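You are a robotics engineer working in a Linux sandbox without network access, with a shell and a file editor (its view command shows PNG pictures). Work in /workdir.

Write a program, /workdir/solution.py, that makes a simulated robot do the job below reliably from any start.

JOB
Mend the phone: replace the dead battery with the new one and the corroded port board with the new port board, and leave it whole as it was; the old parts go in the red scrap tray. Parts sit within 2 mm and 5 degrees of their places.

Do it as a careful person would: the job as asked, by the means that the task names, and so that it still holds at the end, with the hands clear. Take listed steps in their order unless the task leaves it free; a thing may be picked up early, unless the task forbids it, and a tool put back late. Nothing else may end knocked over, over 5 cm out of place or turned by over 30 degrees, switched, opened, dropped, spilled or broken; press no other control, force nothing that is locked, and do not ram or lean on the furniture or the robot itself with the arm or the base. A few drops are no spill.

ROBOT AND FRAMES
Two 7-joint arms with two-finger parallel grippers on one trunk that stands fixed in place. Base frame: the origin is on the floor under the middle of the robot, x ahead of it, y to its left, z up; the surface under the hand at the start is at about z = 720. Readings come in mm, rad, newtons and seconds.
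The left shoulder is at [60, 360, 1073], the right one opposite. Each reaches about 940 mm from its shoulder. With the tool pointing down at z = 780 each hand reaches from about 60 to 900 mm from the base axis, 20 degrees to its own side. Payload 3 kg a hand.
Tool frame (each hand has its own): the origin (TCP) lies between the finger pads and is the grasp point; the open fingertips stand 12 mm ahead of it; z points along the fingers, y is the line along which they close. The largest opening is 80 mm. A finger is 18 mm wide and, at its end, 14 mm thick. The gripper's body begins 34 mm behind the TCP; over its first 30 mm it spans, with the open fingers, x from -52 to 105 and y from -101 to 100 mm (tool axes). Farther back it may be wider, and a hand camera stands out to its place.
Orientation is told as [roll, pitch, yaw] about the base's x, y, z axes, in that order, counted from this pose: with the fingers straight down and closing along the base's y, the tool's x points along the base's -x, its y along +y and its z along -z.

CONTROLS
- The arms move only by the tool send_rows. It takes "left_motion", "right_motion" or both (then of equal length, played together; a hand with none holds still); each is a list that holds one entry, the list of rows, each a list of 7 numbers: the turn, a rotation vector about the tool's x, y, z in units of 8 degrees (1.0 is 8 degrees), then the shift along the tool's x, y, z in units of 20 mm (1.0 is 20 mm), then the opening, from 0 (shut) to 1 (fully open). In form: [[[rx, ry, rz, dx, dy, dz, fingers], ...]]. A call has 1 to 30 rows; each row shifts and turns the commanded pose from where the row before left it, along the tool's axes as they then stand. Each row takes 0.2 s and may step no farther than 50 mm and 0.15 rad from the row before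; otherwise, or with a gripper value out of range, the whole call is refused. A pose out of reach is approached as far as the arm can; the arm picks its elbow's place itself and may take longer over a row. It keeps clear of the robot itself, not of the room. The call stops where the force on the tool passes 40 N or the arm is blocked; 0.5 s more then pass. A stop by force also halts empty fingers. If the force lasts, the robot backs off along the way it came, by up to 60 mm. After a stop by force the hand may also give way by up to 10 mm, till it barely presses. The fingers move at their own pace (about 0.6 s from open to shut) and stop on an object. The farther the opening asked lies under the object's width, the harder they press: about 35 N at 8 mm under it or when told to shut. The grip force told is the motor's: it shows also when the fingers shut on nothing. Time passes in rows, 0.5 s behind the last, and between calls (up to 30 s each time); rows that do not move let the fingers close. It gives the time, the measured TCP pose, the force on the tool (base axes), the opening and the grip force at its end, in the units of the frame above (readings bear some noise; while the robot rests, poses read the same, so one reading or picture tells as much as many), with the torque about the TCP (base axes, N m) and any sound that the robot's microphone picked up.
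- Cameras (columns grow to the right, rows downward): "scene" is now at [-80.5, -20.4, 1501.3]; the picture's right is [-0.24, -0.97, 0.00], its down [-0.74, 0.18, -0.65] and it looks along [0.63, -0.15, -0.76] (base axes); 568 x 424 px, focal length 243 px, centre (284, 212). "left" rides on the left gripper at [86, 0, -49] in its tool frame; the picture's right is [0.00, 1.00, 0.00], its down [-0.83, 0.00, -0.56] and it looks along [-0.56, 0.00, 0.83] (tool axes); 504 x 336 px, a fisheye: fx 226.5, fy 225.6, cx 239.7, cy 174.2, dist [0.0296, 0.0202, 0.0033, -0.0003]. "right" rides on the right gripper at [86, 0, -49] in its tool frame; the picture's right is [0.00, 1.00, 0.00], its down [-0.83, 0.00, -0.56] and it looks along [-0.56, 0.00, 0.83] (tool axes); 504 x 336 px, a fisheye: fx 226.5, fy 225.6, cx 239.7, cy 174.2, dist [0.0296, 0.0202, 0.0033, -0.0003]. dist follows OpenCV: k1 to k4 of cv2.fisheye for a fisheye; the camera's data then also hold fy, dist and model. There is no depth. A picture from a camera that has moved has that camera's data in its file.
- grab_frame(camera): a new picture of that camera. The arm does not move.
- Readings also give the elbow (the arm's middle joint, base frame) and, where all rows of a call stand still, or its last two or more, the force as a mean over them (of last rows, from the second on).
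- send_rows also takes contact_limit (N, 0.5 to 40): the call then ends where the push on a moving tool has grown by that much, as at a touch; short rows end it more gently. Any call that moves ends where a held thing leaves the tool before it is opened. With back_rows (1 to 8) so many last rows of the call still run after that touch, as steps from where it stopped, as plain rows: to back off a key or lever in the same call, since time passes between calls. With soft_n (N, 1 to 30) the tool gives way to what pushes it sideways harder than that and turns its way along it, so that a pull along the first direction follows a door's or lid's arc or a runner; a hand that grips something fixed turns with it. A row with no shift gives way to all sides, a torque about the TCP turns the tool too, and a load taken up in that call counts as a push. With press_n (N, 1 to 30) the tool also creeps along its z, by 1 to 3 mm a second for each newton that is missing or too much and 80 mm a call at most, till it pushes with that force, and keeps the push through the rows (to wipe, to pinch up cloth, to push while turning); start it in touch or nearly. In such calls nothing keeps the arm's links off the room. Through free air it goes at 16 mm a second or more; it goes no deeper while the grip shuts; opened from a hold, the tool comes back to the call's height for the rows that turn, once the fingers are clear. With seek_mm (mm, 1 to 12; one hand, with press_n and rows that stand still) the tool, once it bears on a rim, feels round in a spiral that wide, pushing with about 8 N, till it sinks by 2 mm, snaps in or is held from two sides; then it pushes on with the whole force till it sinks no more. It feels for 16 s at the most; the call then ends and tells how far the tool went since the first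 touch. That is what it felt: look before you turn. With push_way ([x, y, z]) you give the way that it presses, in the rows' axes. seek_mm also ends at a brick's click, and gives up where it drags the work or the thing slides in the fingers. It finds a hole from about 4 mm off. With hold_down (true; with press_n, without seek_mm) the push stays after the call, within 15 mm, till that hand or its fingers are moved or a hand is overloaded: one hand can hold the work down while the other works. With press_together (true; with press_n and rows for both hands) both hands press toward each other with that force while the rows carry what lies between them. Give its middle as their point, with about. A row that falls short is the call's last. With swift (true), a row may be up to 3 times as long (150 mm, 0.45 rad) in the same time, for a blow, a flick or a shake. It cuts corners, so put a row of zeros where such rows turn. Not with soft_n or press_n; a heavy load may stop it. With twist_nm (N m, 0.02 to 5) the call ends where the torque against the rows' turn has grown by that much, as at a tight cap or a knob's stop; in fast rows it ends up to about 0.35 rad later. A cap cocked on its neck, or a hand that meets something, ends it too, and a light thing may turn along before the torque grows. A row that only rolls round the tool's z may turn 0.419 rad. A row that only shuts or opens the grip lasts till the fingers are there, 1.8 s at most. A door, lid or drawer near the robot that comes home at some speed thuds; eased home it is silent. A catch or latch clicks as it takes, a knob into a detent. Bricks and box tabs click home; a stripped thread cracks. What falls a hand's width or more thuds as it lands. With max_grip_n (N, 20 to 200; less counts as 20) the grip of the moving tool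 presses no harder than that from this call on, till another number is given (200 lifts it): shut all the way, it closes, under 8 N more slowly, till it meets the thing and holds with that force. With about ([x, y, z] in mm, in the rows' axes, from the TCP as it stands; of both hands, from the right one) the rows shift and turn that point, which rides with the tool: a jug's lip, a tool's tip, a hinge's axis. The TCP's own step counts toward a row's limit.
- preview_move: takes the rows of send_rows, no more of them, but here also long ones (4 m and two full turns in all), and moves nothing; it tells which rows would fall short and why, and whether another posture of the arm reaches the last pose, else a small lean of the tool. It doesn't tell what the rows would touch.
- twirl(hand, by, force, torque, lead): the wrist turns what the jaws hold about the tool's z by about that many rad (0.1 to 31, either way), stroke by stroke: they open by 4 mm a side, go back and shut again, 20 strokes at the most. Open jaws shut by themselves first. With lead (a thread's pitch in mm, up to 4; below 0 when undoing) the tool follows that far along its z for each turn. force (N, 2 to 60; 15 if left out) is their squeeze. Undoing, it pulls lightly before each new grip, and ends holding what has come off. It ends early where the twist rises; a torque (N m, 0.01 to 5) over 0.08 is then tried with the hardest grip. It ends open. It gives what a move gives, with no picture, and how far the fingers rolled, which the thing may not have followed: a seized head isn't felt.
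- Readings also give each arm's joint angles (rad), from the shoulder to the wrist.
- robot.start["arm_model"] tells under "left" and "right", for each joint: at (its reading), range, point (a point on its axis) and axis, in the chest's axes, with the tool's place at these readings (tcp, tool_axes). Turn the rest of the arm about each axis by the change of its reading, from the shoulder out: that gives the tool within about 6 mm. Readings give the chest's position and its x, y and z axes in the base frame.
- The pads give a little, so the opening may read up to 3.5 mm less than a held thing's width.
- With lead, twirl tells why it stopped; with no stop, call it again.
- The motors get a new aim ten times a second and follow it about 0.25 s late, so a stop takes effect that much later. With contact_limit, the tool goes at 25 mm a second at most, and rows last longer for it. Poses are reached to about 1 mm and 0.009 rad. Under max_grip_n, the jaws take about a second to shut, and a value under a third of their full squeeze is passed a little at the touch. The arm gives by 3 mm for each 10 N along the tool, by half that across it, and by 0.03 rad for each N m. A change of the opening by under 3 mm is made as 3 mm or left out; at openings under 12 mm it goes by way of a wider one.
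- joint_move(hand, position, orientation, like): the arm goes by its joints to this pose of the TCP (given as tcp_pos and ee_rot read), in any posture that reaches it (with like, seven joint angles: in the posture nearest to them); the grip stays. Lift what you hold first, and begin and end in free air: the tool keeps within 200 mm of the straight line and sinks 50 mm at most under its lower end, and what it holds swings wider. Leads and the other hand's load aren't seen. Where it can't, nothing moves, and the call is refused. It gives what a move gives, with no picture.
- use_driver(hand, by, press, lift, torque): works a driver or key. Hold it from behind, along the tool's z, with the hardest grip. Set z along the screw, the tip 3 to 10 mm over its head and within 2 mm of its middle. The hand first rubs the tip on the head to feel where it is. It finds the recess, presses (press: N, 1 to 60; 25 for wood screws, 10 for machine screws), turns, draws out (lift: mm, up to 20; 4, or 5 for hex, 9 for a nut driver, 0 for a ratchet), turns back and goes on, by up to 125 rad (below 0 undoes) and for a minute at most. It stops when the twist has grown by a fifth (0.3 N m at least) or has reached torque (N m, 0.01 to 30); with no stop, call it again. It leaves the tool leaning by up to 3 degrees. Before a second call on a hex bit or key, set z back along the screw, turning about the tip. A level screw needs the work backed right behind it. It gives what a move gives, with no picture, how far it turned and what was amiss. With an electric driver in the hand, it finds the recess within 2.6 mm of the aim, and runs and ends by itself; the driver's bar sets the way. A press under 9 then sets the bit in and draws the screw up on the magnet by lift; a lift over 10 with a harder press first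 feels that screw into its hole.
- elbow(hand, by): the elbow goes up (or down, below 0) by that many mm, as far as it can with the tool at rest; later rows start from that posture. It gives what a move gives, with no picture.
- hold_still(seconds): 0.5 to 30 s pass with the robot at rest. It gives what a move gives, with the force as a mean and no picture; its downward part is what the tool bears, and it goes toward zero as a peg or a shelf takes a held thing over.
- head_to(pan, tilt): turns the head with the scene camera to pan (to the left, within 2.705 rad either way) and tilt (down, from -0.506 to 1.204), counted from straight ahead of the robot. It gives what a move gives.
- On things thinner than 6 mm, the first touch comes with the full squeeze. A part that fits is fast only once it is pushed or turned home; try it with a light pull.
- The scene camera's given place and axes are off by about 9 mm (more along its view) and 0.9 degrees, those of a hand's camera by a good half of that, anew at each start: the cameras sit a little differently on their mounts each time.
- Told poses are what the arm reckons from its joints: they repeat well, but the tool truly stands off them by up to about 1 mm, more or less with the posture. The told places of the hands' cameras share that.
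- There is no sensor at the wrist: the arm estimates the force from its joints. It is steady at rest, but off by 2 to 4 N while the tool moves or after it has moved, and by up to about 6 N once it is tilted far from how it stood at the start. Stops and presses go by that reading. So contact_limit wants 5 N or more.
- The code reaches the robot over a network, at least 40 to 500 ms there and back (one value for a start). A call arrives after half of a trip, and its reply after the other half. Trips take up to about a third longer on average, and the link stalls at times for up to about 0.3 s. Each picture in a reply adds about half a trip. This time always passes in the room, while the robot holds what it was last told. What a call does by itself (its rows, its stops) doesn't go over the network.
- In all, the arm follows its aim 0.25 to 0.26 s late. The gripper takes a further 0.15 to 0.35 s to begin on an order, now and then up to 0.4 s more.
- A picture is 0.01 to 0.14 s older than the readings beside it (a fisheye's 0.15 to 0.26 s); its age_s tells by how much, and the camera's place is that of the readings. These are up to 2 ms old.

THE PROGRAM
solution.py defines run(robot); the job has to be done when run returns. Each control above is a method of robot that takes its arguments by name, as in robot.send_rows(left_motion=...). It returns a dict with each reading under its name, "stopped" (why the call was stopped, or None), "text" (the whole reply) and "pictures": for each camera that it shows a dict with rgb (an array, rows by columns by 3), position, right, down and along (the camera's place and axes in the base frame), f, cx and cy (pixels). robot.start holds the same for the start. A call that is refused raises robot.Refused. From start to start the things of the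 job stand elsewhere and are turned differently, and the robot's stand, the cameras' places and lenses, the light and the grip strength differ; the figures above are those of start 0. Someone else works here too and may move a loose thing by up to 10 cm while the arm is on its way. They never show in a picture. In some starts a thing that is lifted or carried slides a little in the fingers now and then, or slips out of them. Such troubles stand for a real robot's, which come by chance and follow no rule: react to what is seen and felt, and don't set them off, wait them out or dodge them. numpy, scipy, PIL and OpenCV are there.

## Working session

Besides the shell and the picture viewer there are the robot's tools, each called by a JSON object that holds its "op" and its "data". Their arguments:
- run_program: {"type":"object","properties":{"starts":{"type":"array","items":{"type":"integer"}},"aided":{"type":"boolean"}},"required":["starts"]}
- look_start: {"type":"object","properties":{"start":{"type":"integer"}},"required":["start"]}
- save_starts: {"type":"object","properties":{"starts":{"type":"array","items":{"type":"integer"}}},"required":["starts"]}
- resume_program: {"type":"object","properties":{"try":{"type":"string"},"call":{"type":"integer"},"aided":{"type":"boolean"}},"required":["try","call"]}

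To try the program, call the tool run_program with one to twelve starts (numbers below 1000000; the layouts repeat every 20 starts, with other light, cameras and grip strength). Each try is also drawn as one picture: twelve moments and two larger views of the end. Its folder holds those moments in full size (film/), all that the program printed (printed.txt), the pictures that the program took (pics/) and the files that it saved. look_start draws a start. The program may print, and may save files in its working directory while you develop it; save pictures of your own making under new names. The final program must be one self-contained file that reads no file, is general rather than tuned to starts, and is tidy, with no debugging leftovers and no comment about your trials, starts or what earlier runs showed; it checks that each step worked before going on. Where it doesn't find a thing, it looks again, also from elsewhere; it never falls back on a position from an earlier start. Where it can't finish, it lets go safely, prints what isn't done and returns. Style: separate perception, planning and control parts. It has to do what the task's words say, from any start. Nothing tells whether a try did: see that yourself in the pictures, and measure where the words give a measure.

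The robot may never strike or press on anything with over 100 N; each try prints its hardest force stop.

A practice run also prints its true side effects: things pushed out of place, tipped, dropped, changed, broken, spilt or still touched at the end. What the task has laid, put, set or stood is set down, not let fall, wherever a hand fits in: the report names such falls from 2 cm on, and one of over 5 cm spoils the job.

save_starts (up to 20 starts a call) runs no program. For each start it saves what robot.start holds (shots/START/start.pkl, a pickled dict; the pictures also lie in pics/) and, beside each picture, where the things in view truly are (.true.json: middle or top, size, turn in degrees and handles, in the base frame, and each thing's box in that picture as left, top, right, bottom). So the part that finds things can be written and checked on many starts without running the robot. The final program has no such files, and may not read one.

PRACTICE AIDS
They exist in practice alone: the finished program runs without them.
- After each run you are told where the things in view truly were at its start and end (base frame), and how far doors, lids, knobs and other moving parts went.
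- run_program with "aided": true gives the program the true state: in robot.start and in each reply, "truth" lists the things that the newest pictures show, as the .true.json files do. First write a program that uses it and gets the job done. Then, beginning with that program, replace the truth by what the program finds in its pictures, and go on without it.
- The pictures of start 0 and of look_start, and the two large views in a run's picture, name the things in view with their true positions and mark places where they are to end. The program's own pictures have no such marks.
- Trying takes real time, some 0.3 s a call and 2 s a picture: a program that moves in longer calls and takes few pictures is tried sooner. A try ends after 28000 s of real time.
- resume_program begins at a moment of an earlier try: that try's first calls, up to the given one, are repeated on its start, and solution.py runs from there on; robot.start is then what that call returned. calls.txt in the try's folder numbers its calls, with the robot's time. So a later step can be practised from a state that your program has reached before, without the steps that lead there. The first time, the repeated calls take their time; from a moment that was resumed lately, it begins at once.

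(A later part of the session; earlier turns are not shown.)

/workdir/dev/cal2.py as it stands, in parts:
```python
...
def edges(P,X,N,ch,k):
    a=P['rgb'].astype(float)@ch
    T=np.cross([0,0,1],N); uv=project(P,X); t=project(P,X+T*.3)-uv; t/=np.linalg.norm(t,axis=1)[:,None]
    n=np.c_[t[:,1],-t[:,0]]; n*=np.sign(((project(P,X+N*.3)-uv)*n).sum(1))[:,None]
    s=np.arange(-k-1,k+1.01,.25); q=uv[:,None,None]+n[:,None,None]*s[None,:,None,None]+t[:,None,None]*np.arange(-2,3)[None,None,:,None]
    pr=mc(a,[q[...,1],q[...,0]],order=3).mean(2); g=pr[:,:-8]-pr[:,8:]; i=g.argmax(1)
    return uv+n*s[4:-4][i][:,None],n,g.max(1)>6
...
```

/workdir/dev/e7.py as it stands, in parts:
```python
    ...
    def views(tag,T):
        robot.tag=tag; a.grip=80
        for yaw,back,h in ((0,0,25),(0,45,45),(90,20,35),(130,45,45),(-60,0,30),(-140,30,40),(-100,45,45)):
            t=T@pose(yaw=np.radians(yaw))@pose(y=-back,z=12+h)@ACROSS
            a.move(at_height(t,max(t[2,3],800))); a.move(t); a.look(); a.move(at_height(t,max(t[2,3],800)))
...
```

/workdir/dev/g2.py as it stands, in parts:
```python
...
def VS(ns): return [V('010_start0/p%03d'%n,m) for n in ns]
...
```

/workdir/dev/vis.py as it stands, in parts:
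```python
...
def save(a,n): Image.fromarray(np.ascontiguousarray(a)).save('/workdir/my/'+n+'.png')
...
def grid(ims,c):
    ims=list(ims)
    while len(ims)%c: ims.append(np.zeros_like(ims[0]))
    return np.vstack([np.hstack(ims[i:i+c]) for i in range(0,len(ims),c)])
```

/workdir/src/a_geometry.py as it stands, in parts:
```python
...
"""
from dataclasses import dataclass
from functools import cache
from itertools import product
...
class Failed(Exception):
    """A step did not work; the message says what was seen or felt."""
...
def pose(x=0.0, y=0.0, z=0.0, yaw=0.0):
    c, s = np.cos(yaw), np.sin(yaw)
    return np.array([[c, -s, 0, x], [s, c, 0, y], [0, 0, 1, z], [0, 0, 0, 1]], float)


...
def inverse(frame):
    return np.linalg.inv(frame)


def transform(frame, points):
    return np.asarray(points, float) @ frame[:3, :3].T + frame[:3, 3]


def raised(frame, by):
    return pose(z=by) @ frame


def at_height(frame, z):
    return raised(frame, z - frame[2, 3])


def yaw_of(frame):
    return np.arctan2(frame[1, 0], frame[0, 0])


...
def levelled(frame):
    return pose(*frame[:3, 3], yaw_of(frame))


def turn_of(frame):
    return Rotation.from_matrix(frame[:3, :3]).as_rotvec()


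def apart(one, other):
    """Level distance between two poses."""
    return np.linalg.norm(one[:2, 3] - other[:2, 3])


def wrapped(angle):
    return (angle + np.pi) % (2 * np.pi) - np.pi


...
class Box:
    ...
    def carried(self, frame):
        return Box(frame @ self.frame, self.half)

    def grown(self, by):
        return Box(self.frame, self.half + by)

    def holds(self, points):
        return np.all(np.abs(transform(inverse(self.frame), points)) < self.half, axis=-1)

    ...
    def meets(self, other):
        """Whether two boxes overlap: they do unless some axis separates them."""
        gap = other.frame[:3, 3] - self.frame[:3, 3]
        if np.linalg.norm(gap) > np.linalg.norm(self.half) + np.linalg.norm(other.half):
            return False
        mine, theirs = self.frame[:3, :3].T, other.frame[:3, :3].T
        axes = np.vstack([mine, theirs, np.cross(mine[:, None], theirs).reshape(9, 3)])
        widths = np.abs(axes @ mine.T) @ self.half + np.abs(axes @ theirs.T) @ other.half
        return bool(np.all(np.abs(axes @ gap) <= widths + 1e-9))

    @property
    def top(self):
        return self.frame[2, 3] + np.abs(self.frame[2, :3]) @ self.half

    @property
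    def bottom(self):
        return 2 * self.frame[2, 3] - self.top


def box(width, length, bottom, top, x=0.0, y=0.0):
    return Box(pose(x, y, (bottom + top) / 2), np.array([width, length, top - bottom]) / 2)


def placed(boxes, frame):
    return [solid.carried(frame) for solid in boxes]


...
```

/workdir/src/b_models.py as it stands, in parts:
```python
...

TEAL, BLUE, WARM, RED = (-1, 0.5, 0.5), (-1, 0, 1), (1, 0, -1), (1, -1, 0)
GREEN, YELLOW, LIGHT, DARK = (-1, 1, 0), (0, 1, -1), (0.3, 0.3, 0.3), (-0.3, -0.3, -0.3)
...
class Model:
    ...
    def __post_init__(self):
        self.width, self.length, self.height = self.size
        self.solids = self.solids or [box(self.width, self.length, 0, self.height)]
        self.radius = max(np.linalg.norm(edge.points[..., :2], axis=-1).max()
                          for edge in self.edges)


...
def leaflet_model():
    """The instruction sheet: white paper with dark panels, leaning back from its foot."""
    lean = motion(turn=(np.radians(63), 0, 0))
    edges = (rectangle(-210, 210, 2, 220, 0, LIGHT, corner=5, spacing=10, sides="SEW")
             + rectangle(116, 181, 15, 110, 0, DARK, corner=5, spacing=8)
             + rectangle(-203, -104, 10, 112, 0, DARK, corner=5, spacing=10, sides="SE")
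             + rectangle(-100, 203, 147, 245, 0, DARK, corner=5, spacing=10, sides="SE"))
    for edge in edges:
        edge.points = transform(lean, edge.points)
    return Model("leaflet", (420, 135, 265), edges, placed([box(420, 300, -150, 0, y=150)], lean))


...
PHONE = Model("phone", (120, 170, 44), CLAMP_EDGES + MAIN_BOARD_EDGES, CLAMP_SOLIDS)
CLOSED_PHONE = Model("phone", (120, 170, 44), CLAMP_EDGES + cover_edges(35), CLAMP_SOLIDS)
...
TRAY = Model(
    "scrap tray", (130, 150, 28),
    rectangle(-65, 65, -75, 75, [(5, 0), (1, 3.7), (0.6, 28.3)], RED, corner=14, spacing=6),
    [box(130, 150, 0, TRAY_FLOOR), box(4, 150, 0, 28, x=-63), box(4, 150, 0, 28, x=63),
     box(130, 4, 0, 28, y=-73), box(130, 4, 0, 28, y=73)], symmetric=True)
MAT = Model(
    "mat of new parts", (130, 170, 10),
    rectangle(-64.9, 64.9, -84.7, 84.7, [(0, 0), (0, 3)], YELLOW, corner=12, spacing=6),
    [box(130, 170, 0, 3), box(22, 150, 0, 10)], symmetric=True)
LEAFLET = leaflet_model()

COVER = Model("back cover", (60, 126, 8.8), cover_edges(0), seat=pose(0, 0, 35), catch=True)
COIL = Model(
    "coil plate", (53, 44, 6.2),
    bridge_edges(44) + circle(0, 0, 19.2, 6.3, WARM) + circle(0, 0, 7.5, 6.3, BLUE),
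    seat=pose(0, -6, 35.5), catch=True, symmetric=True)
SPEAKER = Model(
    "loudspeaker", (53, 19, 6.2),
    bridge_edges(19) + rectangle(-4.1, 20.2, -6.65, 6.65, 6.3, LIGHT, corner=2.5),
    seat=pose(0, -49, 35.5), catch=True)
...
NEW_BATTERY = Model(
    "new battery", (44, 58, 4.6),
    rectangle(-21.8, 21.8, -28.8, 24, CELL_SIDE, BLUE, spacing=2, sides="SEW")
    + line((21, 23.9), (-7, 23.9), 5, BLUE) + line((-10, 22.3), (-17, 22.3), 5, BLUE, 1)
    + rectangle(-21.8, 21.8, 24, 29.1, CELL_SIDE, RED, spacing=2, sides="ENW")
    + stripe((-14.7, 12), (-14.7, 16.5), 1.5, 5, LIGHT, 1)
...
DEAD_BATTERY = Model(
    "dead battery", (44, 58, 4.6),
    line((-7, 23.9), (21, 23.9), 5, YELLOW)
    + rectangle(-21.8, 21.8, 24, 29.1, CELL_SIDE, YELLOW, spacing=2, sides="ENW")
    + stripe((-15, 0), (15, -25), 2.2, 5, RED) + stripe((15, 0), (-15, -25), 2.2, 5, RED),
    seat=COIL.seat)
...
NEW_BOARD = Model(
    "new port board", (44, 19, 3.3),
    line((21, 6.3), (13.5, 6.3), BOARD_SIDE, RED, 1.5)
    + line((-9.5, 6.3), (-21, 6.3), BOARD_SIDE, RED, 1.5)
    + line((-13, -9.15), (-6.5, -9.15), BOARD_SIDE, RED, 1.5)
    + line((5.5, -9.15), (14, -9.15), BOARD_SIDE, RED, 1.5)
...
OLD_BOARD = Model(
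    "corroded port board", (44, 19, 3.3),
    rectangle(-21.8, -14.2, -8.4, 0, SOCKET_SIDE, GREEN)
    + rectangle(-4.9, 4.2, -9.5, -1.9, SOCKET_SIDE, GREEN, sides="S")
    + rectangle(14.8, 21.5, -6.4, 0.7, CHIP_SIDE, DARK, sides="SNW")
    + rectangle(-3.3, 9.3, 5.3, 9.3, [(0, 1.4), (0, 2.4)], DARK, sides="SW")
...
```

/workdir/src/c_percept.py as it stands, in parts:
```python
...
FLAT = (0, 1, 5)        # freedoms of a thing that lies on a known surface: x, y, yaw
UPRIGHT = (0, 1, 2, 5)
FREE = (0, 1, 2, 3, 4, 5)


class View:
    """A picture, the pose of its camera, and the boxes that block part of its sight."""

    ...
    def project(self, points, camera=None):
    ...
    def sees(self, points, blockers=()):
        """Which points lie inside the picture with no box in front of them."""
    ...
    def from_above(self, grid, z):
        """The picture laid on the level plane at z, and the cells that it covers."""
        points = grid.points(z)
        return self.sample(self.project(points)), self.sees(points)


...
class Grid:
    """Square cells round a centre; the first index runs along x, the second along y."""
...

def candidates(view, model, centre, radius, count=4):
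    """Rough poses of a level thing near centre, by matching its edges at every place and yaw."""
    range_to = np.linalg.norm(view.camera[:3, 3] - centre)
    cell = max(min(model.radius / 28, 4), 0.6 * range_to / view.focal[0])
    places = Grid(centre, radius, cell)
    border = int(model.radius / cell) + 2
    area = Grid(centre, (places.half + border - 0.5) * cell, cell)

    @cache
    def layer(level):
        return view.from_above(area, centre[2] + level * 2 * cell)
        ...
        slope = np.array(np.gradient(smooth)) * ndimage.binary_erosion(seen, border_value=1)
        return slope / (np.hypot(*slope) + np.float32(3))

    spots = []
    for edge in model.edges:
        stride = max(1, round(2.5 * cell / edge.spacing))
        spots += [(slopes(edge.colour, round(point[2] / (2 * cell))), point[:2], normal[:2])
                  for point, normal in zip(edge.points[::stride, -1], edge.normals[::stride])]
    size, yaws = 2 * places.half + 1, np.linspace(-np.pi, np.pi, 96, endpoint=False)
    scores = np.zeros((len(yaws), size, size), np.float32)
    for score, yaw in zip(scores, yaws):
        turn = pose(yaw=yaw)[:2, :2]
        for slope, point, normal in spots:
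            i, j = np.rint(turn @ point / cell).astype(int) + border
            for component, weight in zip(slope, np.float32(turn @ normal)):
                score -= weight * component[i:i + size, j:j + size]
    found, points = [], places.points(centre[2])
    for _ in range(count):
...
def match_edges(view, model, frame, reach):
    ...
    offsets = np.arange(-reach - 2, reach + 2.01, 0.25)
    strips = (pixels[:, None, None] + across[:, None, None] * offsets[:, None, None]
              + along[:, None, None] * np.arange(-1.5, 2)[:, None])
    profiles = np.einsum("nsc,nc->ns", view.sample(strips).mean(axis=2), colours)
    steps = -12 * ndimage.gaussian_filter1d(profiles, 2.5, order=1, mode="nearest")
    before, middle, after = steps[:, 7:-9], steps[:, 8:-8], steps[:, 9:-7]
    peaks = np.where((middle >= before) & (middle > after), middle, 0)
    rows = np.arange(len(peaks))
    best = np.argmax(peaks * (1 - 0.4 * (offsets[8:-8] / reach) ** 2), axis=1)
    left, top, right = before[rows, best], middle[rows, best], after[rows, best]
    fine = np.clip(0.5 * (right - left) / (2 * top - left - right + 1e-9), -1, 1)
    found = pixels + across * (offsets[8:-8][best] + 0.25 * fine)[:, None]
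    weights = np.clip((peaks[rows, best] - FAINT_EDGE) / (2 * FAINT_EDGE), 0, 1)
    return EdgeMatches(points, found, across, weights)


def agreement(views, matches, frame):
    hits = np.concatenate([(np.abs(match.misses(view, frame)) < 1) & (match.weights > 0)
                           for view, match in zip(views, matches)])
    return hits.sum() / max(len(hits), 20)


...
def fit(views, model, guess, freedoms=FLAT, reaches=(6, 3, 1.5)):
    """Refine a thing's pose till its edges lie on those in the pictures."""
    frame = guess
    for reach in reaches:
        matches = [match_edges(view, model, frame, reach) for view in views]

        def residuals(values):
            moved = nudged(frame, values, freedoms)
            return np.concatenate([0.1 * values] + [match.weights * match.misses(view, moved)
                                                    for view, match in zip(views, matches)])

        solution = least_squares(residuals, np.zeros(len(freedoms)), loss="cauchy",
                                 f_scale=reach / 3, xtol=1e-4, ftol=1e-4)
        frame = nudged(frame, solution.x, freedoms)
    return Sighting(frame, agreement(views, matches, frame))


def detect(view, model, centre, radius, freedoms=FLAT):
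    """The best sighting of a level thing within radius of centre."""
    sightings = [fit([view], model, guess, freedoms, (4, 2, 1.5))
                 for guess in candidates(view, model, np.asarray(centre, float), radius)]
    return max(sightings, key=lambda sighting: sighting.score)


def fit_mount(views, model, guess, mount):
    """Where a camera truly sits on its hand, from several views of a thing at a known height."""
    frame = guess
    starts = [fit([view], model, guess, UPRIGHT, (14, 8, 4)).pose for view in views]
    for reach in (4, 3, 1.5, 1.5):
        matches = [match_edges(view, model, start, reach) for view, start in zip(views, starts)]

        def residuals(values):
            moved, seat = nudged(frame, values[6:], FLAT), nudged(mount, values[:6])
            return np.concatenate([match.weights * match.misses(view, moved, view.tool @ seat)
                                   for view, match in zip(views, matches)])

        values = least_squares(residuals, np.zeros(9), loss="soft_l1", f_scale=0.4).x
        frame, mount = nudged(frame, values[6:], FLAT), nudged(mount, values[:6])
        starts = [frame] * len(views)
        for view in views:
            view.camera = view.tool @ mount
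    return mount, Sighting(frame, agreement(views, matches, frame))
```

View /workdir/runs/010_start0/film.png

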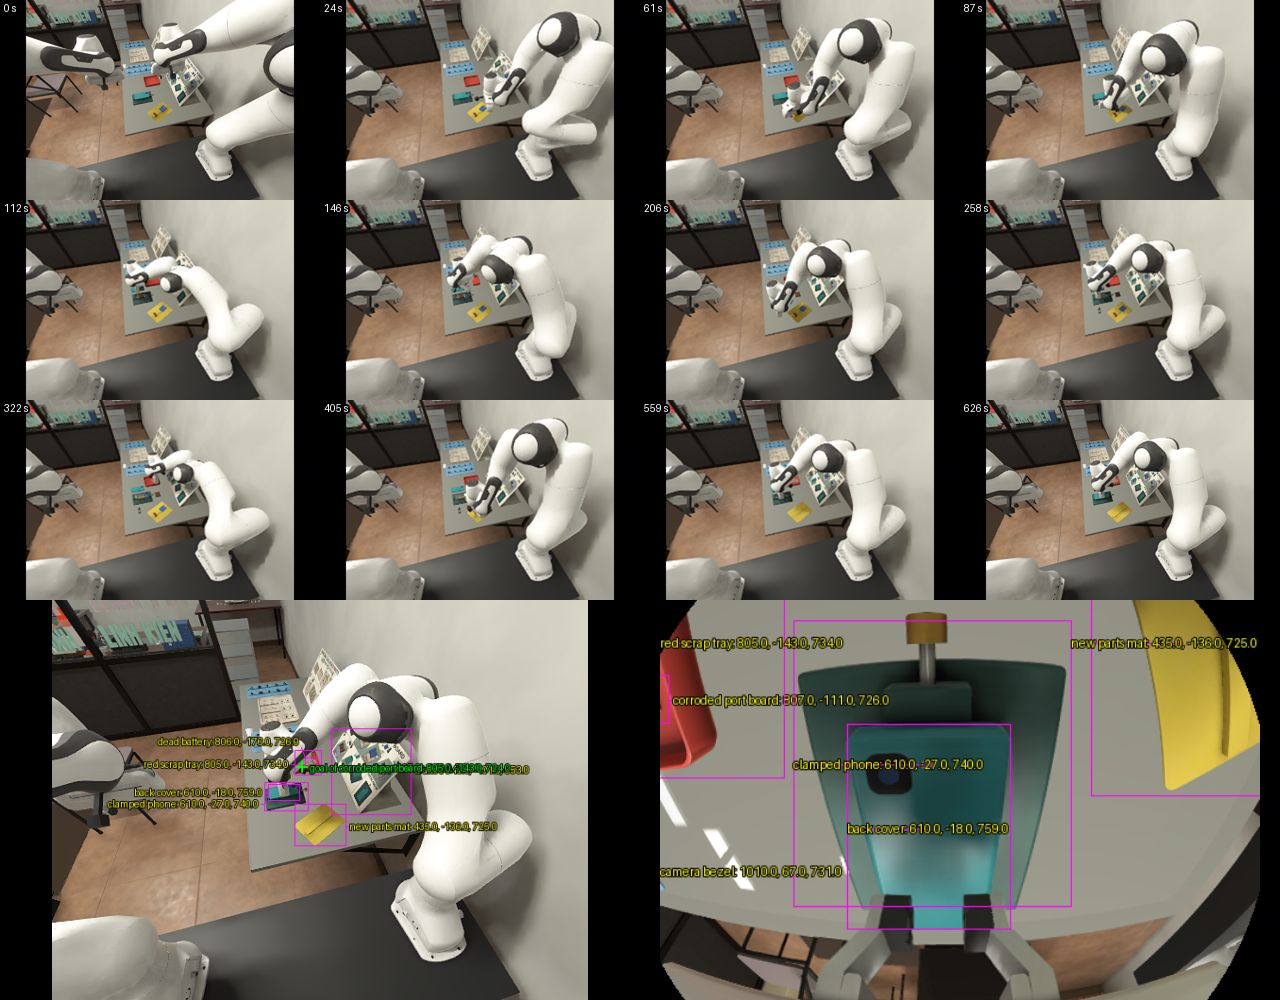

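View /workdir/my/a.png

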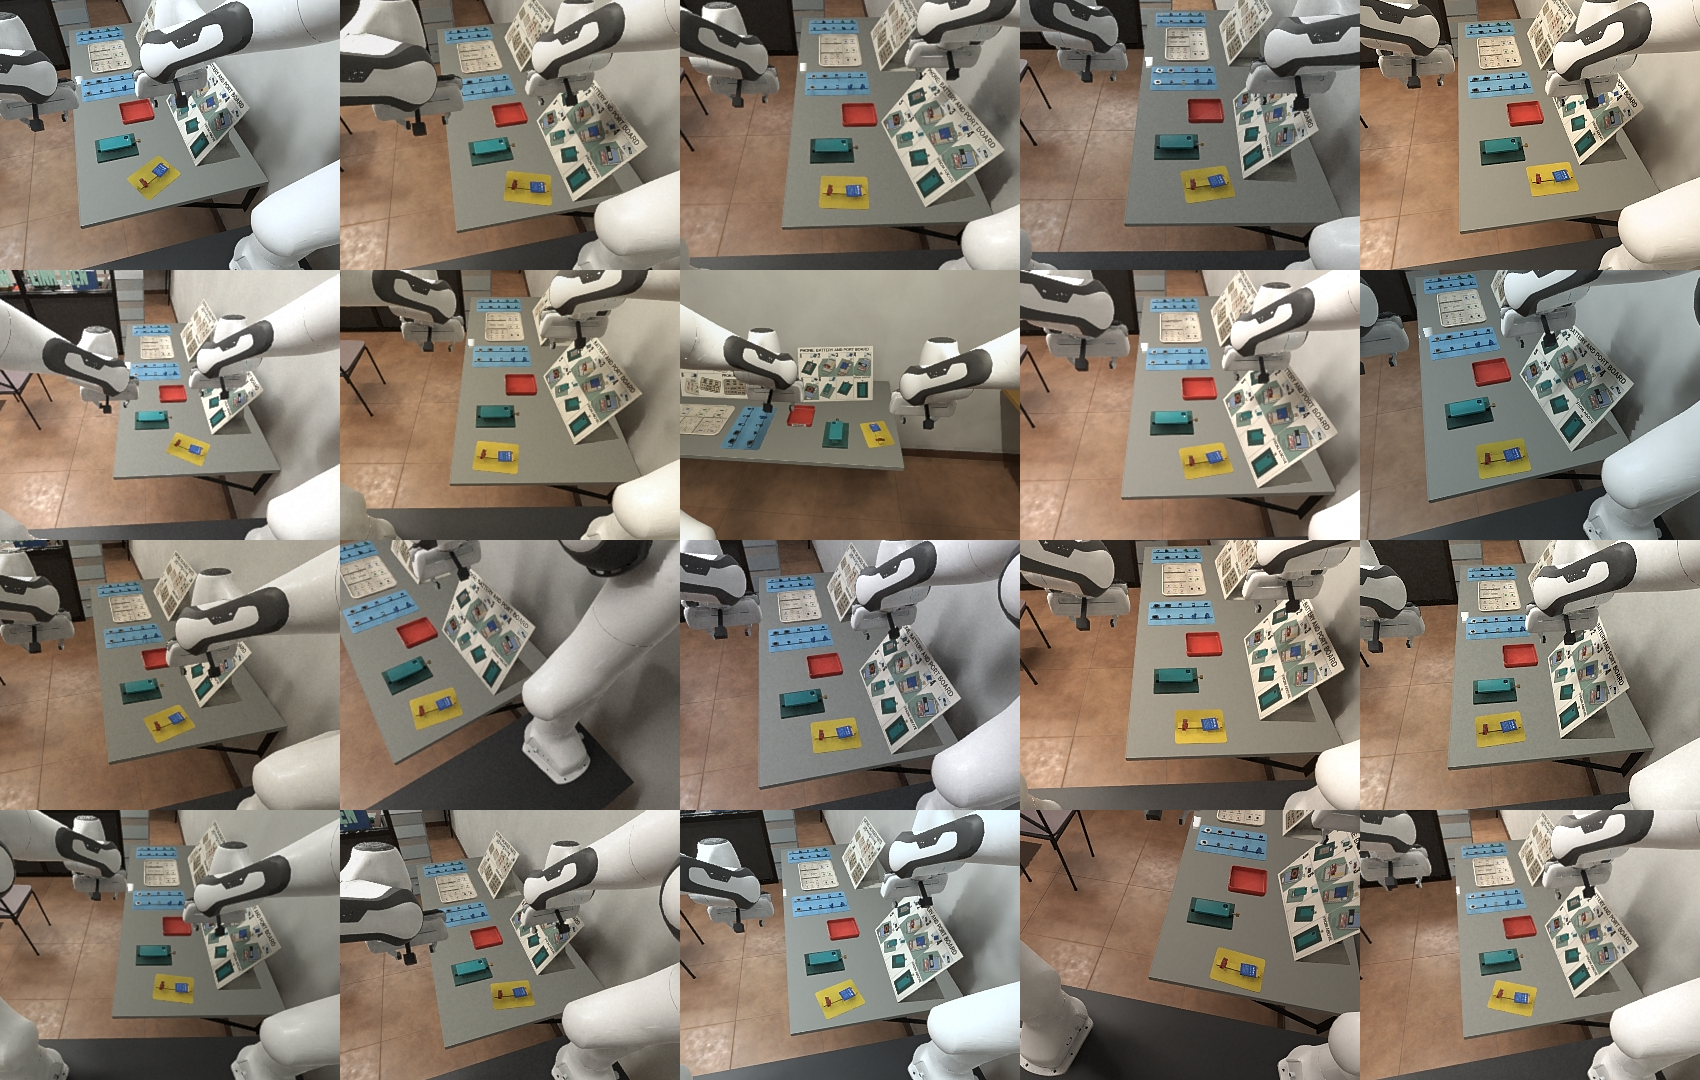

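```bash
cd /workdir && cp -r src old/src2 && df -h . | tail -1 && ls runs/010_start0/pics | head -6 && cat runs/010_start0/pics/$(ls runs/010_start0/pics | grep -v true | grep json | sed -n 5p); echo; head -8 runs/010_start0/calls.txt | cut -c1-200
python3 - <<'EOF'
import re
p='/workdir/src/b_models.py'; s=open(p).read()
s=s.replace('''        self.radius = max(np.linalg.norm(edge.points[..., :2], axis=-1).max()
                          for edge in self.edges)
''','''        self.spots = np.concatenate([edge.points[:, -1] for edge in self.edges])
        self.radius = np.linalg.norm(self.spots[:, :2], axis=1).max()
''')
s=s.replace('''LEAFLET = leaflet_model()
''','''LEAFLET = leaflet_model()
HOLDERS = (PHONE, TRAY, MAT)
''')
s=s.replace('''TEAL, BLUE, WARM, RED =''','''TABLE = 720.0       # each arm counts its heights so that the table's top lies here
TEAL, BLUE, WARM, RED =''')
s=s.replace('''    return Model("leaflet", (420, 135, 265), edges, placed([box(420, 300, -150, 0, y=150)], lean))''',
'''    berth = box(420, 300, -150, 0, y=150).grown(15)
    return Model("leaflet", (420, 135, 265), edges, [berth.carried(lean)])''')
open(p,'w').write(s)
p='/workdir/src/a_geometry.py'; s=open(p).read()
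s=s.replace("from dataclasses import dataclass\n","from dataclasses import dataclass, replace\n")
s=s.replace('''def wrapped(angle):''','''def turned(one, other):
    """The angle between two poses."""
    return np.linalg.norm(turn_of(inverse(one) @ other))


def wrapped(angle):''')
s=s.replace('''
    @property
    def bottom(self):
        return 2 * self.frame[2, 3] - self.top
''','')
open(p,'w').write(s)

p='/workdir/src/c_percept.py'; s=open(p).read()
s=s.replace('''def candidates(view, model, centre, radius, count=4):
    """Rough poses of a level thing near centre, by matching its edges at every place and yaw."""
''','''def candidates(view, model, guess, radius, swing=np.pi, count=4):
    """Rough poses of a level thing within radius and swing of guess, by matching its edges."""
    centre = guess[:3, 3]
''')
s=s.replace('''    size, yaws = 2 * places.half + 1, np.linspace(-np.pi, np.pi, 96, endpoint=False)
''','''    swing = min(swing, np.pi / 2) if model.symmetric else swing
    size, yaws = 2 * places.half + 1, yaw_of(guess) + np.arange(-swing, swing, np.pi / 48)
''')
s=s.replace('''def agreement(views, matches, frame):''','''def agreement(views, matches, model, frame):''')
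s=s.replace('''    return hits.sum() / max(len(hits), 20)''','''    enough = (0.35 if model.seat is None else 0.5) * len(model.spots) * len(views)
    return hits.sum() / max(len(hits), enough)''')
s=s.replace("agreement(views, matches, frame))","agreement(views, matches, model, frame))")
s=s.replace('''def detect(view, model, centre, radius, freedoms=FLAT):
    """The best sighting of a level thing within radius of centre."""
    sightings = [fit([view], model, guess, freedoms, (4, 2, 1.5))
                 for guess in candidates(view, model, np.asarray(centre, float), radius)]
    return max(sightings, key=lambda sighting: sighting.score)
''','''def best(sightings):
    return max(sightings, key=lambda sighting: sighting.score)


def detect(views, model, guess, radius, swing=np.pi, freedoms=FLAT):
    """The best sighting of a level thing within radius and swing of guess."""
    return best(fit(views, model, rough, freedoms, (5, 3, 1.5))
                for rough in candidates(views[0], model, guess, radius, swing))
''')
s=s.replace("    best = np.argmax(peaks","    chosen = np.argmax(peaks").replace("before[rows, best], middle[rows, best], after[rows, best]","before[rows, chosen], middle[rows, chosen], after[rows, chosen]").replace("offsets[8:-8][best]","offsets[8:-8][chosen]").replace("peaks[rows, best]","peaks[rows, chosen]")
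s=s.replace("starts = [fit([view], model, guess, UPRIGHT, (14, 8, 4)).pose for view in views]","starts = [detect([view], model, guess, 35, 0.15, FREE).pose for view in views]")
s=s.rstrip('\n')+'''


class Bench:
    """What is known of the bench: where each thing lies and where the table is bare."""

    def __init__(self, view):
        """Take stock from a picture of the whole bench."""
        self.places, self.unseen = {}, []
        for thing in (*HOLDERS, LEAFLET):
            model = CLOSED_PHONE if thing is PHONE else thing
            sighting = detect([view], model, WORK_AREA, WORK_RADIUS)
            if sighting.score > (LIKELY if thing is LEAFLET else CLEAR):
                self.places[thing] = sighting.pose
            elif thing is not LEAFLET:
                raise Failed(f"the {thing.name} is not in sight")
        self.grid = Grid(self.places[PHONE][:2, 3].copy(), 420, 4)
        self.bare = self._bare_table(view)
        self.places.update({part: self.seat(part)
                            for part in (COVER, COIL, SPEAKER, DEAD_BATTERY, OLD_BOARD)})
        self.places.update({part: raised(self.places[MAT], MAT.height)
                            for part in (NEW_BATTERY, NEW_BOARD)})

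    def _bare_table(self, view):
        """The cells well inside the patch that has the colour of the table round the phone."""
        image, seen = view.from_above(self.grid, TABLE)
        points = self.grid.points(TABLE)
        known = np.any([holder.solids[0].grown(18).carried(self.places[holder]).holds(points)
                        for holder in HOLDERS], axis=0)
        border = ndimage.binary_dilation(known, iterations=4) & ~known
        tone = np.log(cv2.GaussianBlur(image, (0, 0), 1).clip(0) + 10)
        tone -= np.median(tone[border], axis=0)
        alike = seen & (np.ptp(tone, axis=-1) < 0.1) & (np.abs(tone.mean(axis=-1)) < 0.35)
        patches, _ = ndimage.label(ndimage.binary_opening(alike | known, iterations=2))
        table = patches == np.bincount(patches[border & alike]).argmax()
        return ndimage.binary_erosion(ndimage.binary_closing(table, iterations=2), iterations=3)

    def shift(self, by):
        """Move the whole map along the table."""
        self.places = {thing: pose(*by) @ place for thing, place in self.places.items()}
        self.grid.centre += by

    def solids(self, without=None):
        return self.unseen + [solid for thing, place in self.places.items()
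                              if thing is not without for solid in placed(thing.solids, place)]

    def seat(self, part):
        return self.places[PHONE] @ part.seat

    def lying_on(self, holder):
        room = box(holder.width, holder.length, -5, 60).carried(self.places[holder])
        return [part for part, place in self.places.items()
                if part.seat is not None and room.holds(place[:3, 3])]

    def rested(self, part, place):
        """The pose of a part that lies level on whatever is under place."""
        seat, place = self.seat(part), levelled(place)
        if apart(place, seat) < 3 and turned(place, seat) < 0.1:
            return at_height(place, seat[2, 3])
        under = box(part.width - 4, part.length - 4, -500, 3).carried(place)
        tops = [solid.top for solid in self.solids(without=part) if solid.meets(under)]
        return at_height(place, max([TABLE] + [top for top in tops if top < under.top]))

    def track(self, views):
        """Follow the holders that the views show, with what lies on them; gives those found."""
        found = []
        for holder in HOLDERS:
            last, load = self.places[holder], self.lying_on(holder)
            if np.mean([view.sees(transform(last, holder.spots)) for view in views]) < 0.3:
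                continue
            model = replace(holder, solids=holder.solids + [
                part.solids[0].carried(inverse(last) @ self.places[part]) for part in load])
            sighting = fit(views, model, last)
            if sighting.score < CLEAR:
                sighting = best([sighting, detect(views, model, last, STRAY, swing=1.0)])
            if sighting.score > SURE:
                found.append(holder)
                for thing in (holder, *load):
                    self.places[thing] = sighting.pose @ inverse(last) @ self.places[thing]
        return found

    def measure(self, views, part, guess):
        """A part near guess: at rest on what is under it, unless the views tell otherwise."""
        free = fit(views, part, fit(views, part, guess, UPRIGHT).pose, FREE, (4, 2, 1.5))
        flat = fit(views, part, self.rested(part, free.pose), FLAT, (3, 1.5))
        return flat if flat.score > free.score - 0.08 else free

    def spot(self, views, part, guess):
        """The best sighting of a part at guess or, failing that, round it."""
        sightings = [self.measure(views, part, guess)]
        for height in (5, 20, 37):
            if best(sightings).score < CLEAR:
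                sightings += [self.measure(views, part, rough) for rough in
                              candidates(views[0], part, at_height(guess, TABLE + height), STRAY)]
        return best(sightings)


'''
s=s.replace('''FREE = (0, 1, 2, 3, 4, 5)
''','''FREE = (0, 1, 2, 3, 4, 5)
LIKELY, SURE, CLEAR = 0.5, 0.65, 0.8    # scores of a sighting
WORK_AREA, WORK_RADIUS = pose(600, 0, TABLE), 520       # the table within the arms' reach
STRAY = 130.0           # how far from its last place a thing is looked for in one picture
''')
open(p,'w').write(s)
EOF
cat > dev/h1.py <<'EOF'
from g2 import *
def hb(op):
    return [b for s in (1,-1) for b in (box(18,14,-6,12,y=s*(op/2+7)),box(22,28,-34,-6,y=s*(op/2+14)))]
ims=[]
for v in VS((5,119,140,445)):
    im=np.clip(v.rgb,0,255).astype(np.uint8).copy(); im=big(im,2)
    for b in placed(hb(v.P['open']),v.tool):
        c=np.array(list(product((-1,1),repeat=3)))
        for i in range(8):
            for j in range(i):
                if np.abs(c[i]-c[j]).sum()==2:
                    q=v.project(transform(b.frame,np.linspace(c[i],c[j],12)*b.half)); cv2.polylines(im,[np.rint(q*2+.5).astype(np.int32)],False,(0,255,0),1)
    ims.append(im)
save(grid(ims,2),'a')
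EOF
cd dev; cat g2.py | head -20; ls ../runs/010_start0/*.pkl | tail -3; python3 h1.py
```

```text
/dev/vda        252G  1.6G   80G   2% /
000_left.json
000_left.png
000_right.json
000_right.png
000_scene.json
000_scene.png
{"position": [476.3, -197.6, 835.5], "right": [-0.8181, -0.5751, 0.0017], "down": [-0.4739, 0.6757, 0.5646], "along": [-0.3258, 0.4612, -0.8253], "f": 226.5, "cx": 239.7, "cy": 174.2, "fy": 225.6, "dist": [0.0296, 0.0202, 0.0033, -0.0003], "model": "fisheye", "age_s": 0.196}
1 2.6 s send_rows
2 6.9 s send_rows
3 9.7 s send_rows
4 10.7 s send_rows
5 10.9 s grab_frame
6 12.0 s send_rows
7 13.1 s send_rows
8 13.9 s send_rows
from pv import *
m=np.load('m0.npy')
def VS(ns): return [V('010_start0/p%03d'%n,m) for n in ns]
G={'nb':[5,9,13,17,22,26,30],'np':[34,38,42,46,51,55,59],'open1':[80,84,88,92,97,101,105],'spk':[157,161,165,169,174,178,182],'open2':[186,190,194,198,203,207,211],'open3':[247,251,255,259,264,268,272],'open4':[312,316,320,324,329,333,337]}
PH=pose(609.1,-17.4,720.1,np.radians(180.3))
def ortho(vs,T,z,w,l,s=8):
    u,v_=np.meshgrid((np.arange(int(w*s))+.5)/s-w/2,l/2-(np.arange(int(l*s))+.5)/s)
    X=transform(T,np.dstack([u,v_,np.full_like(u,z)]))
    out=[]
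    for v in vs:
        im=v.sample(v.project(X)); im[~v.sees(X)]=np.nan; out.append(im)
    return out
def ticks(im,w,l,s,step=5):
    im=np.ascontiguousarray(np.clip(np.nan_to_num(im),0,255).astype(np.uint8))
    for x in np.arange(-200,200,step):
        for y in np.arange(-200,200,step):
            if abs(x)<w/2 and abs(y)<l/2: cv2.circle(im,(int((x+w/2)*s),int((l/2-y)*s)),2 if x==0 or y==0 else 1,(255,0,255),-1)
    return im
if __name__=='__main__':
    ims=[]
../runs/010_start0/p421.pkl
../runs/010_start0/p424.pkl
../runs/010_start0/p445.pkl
```

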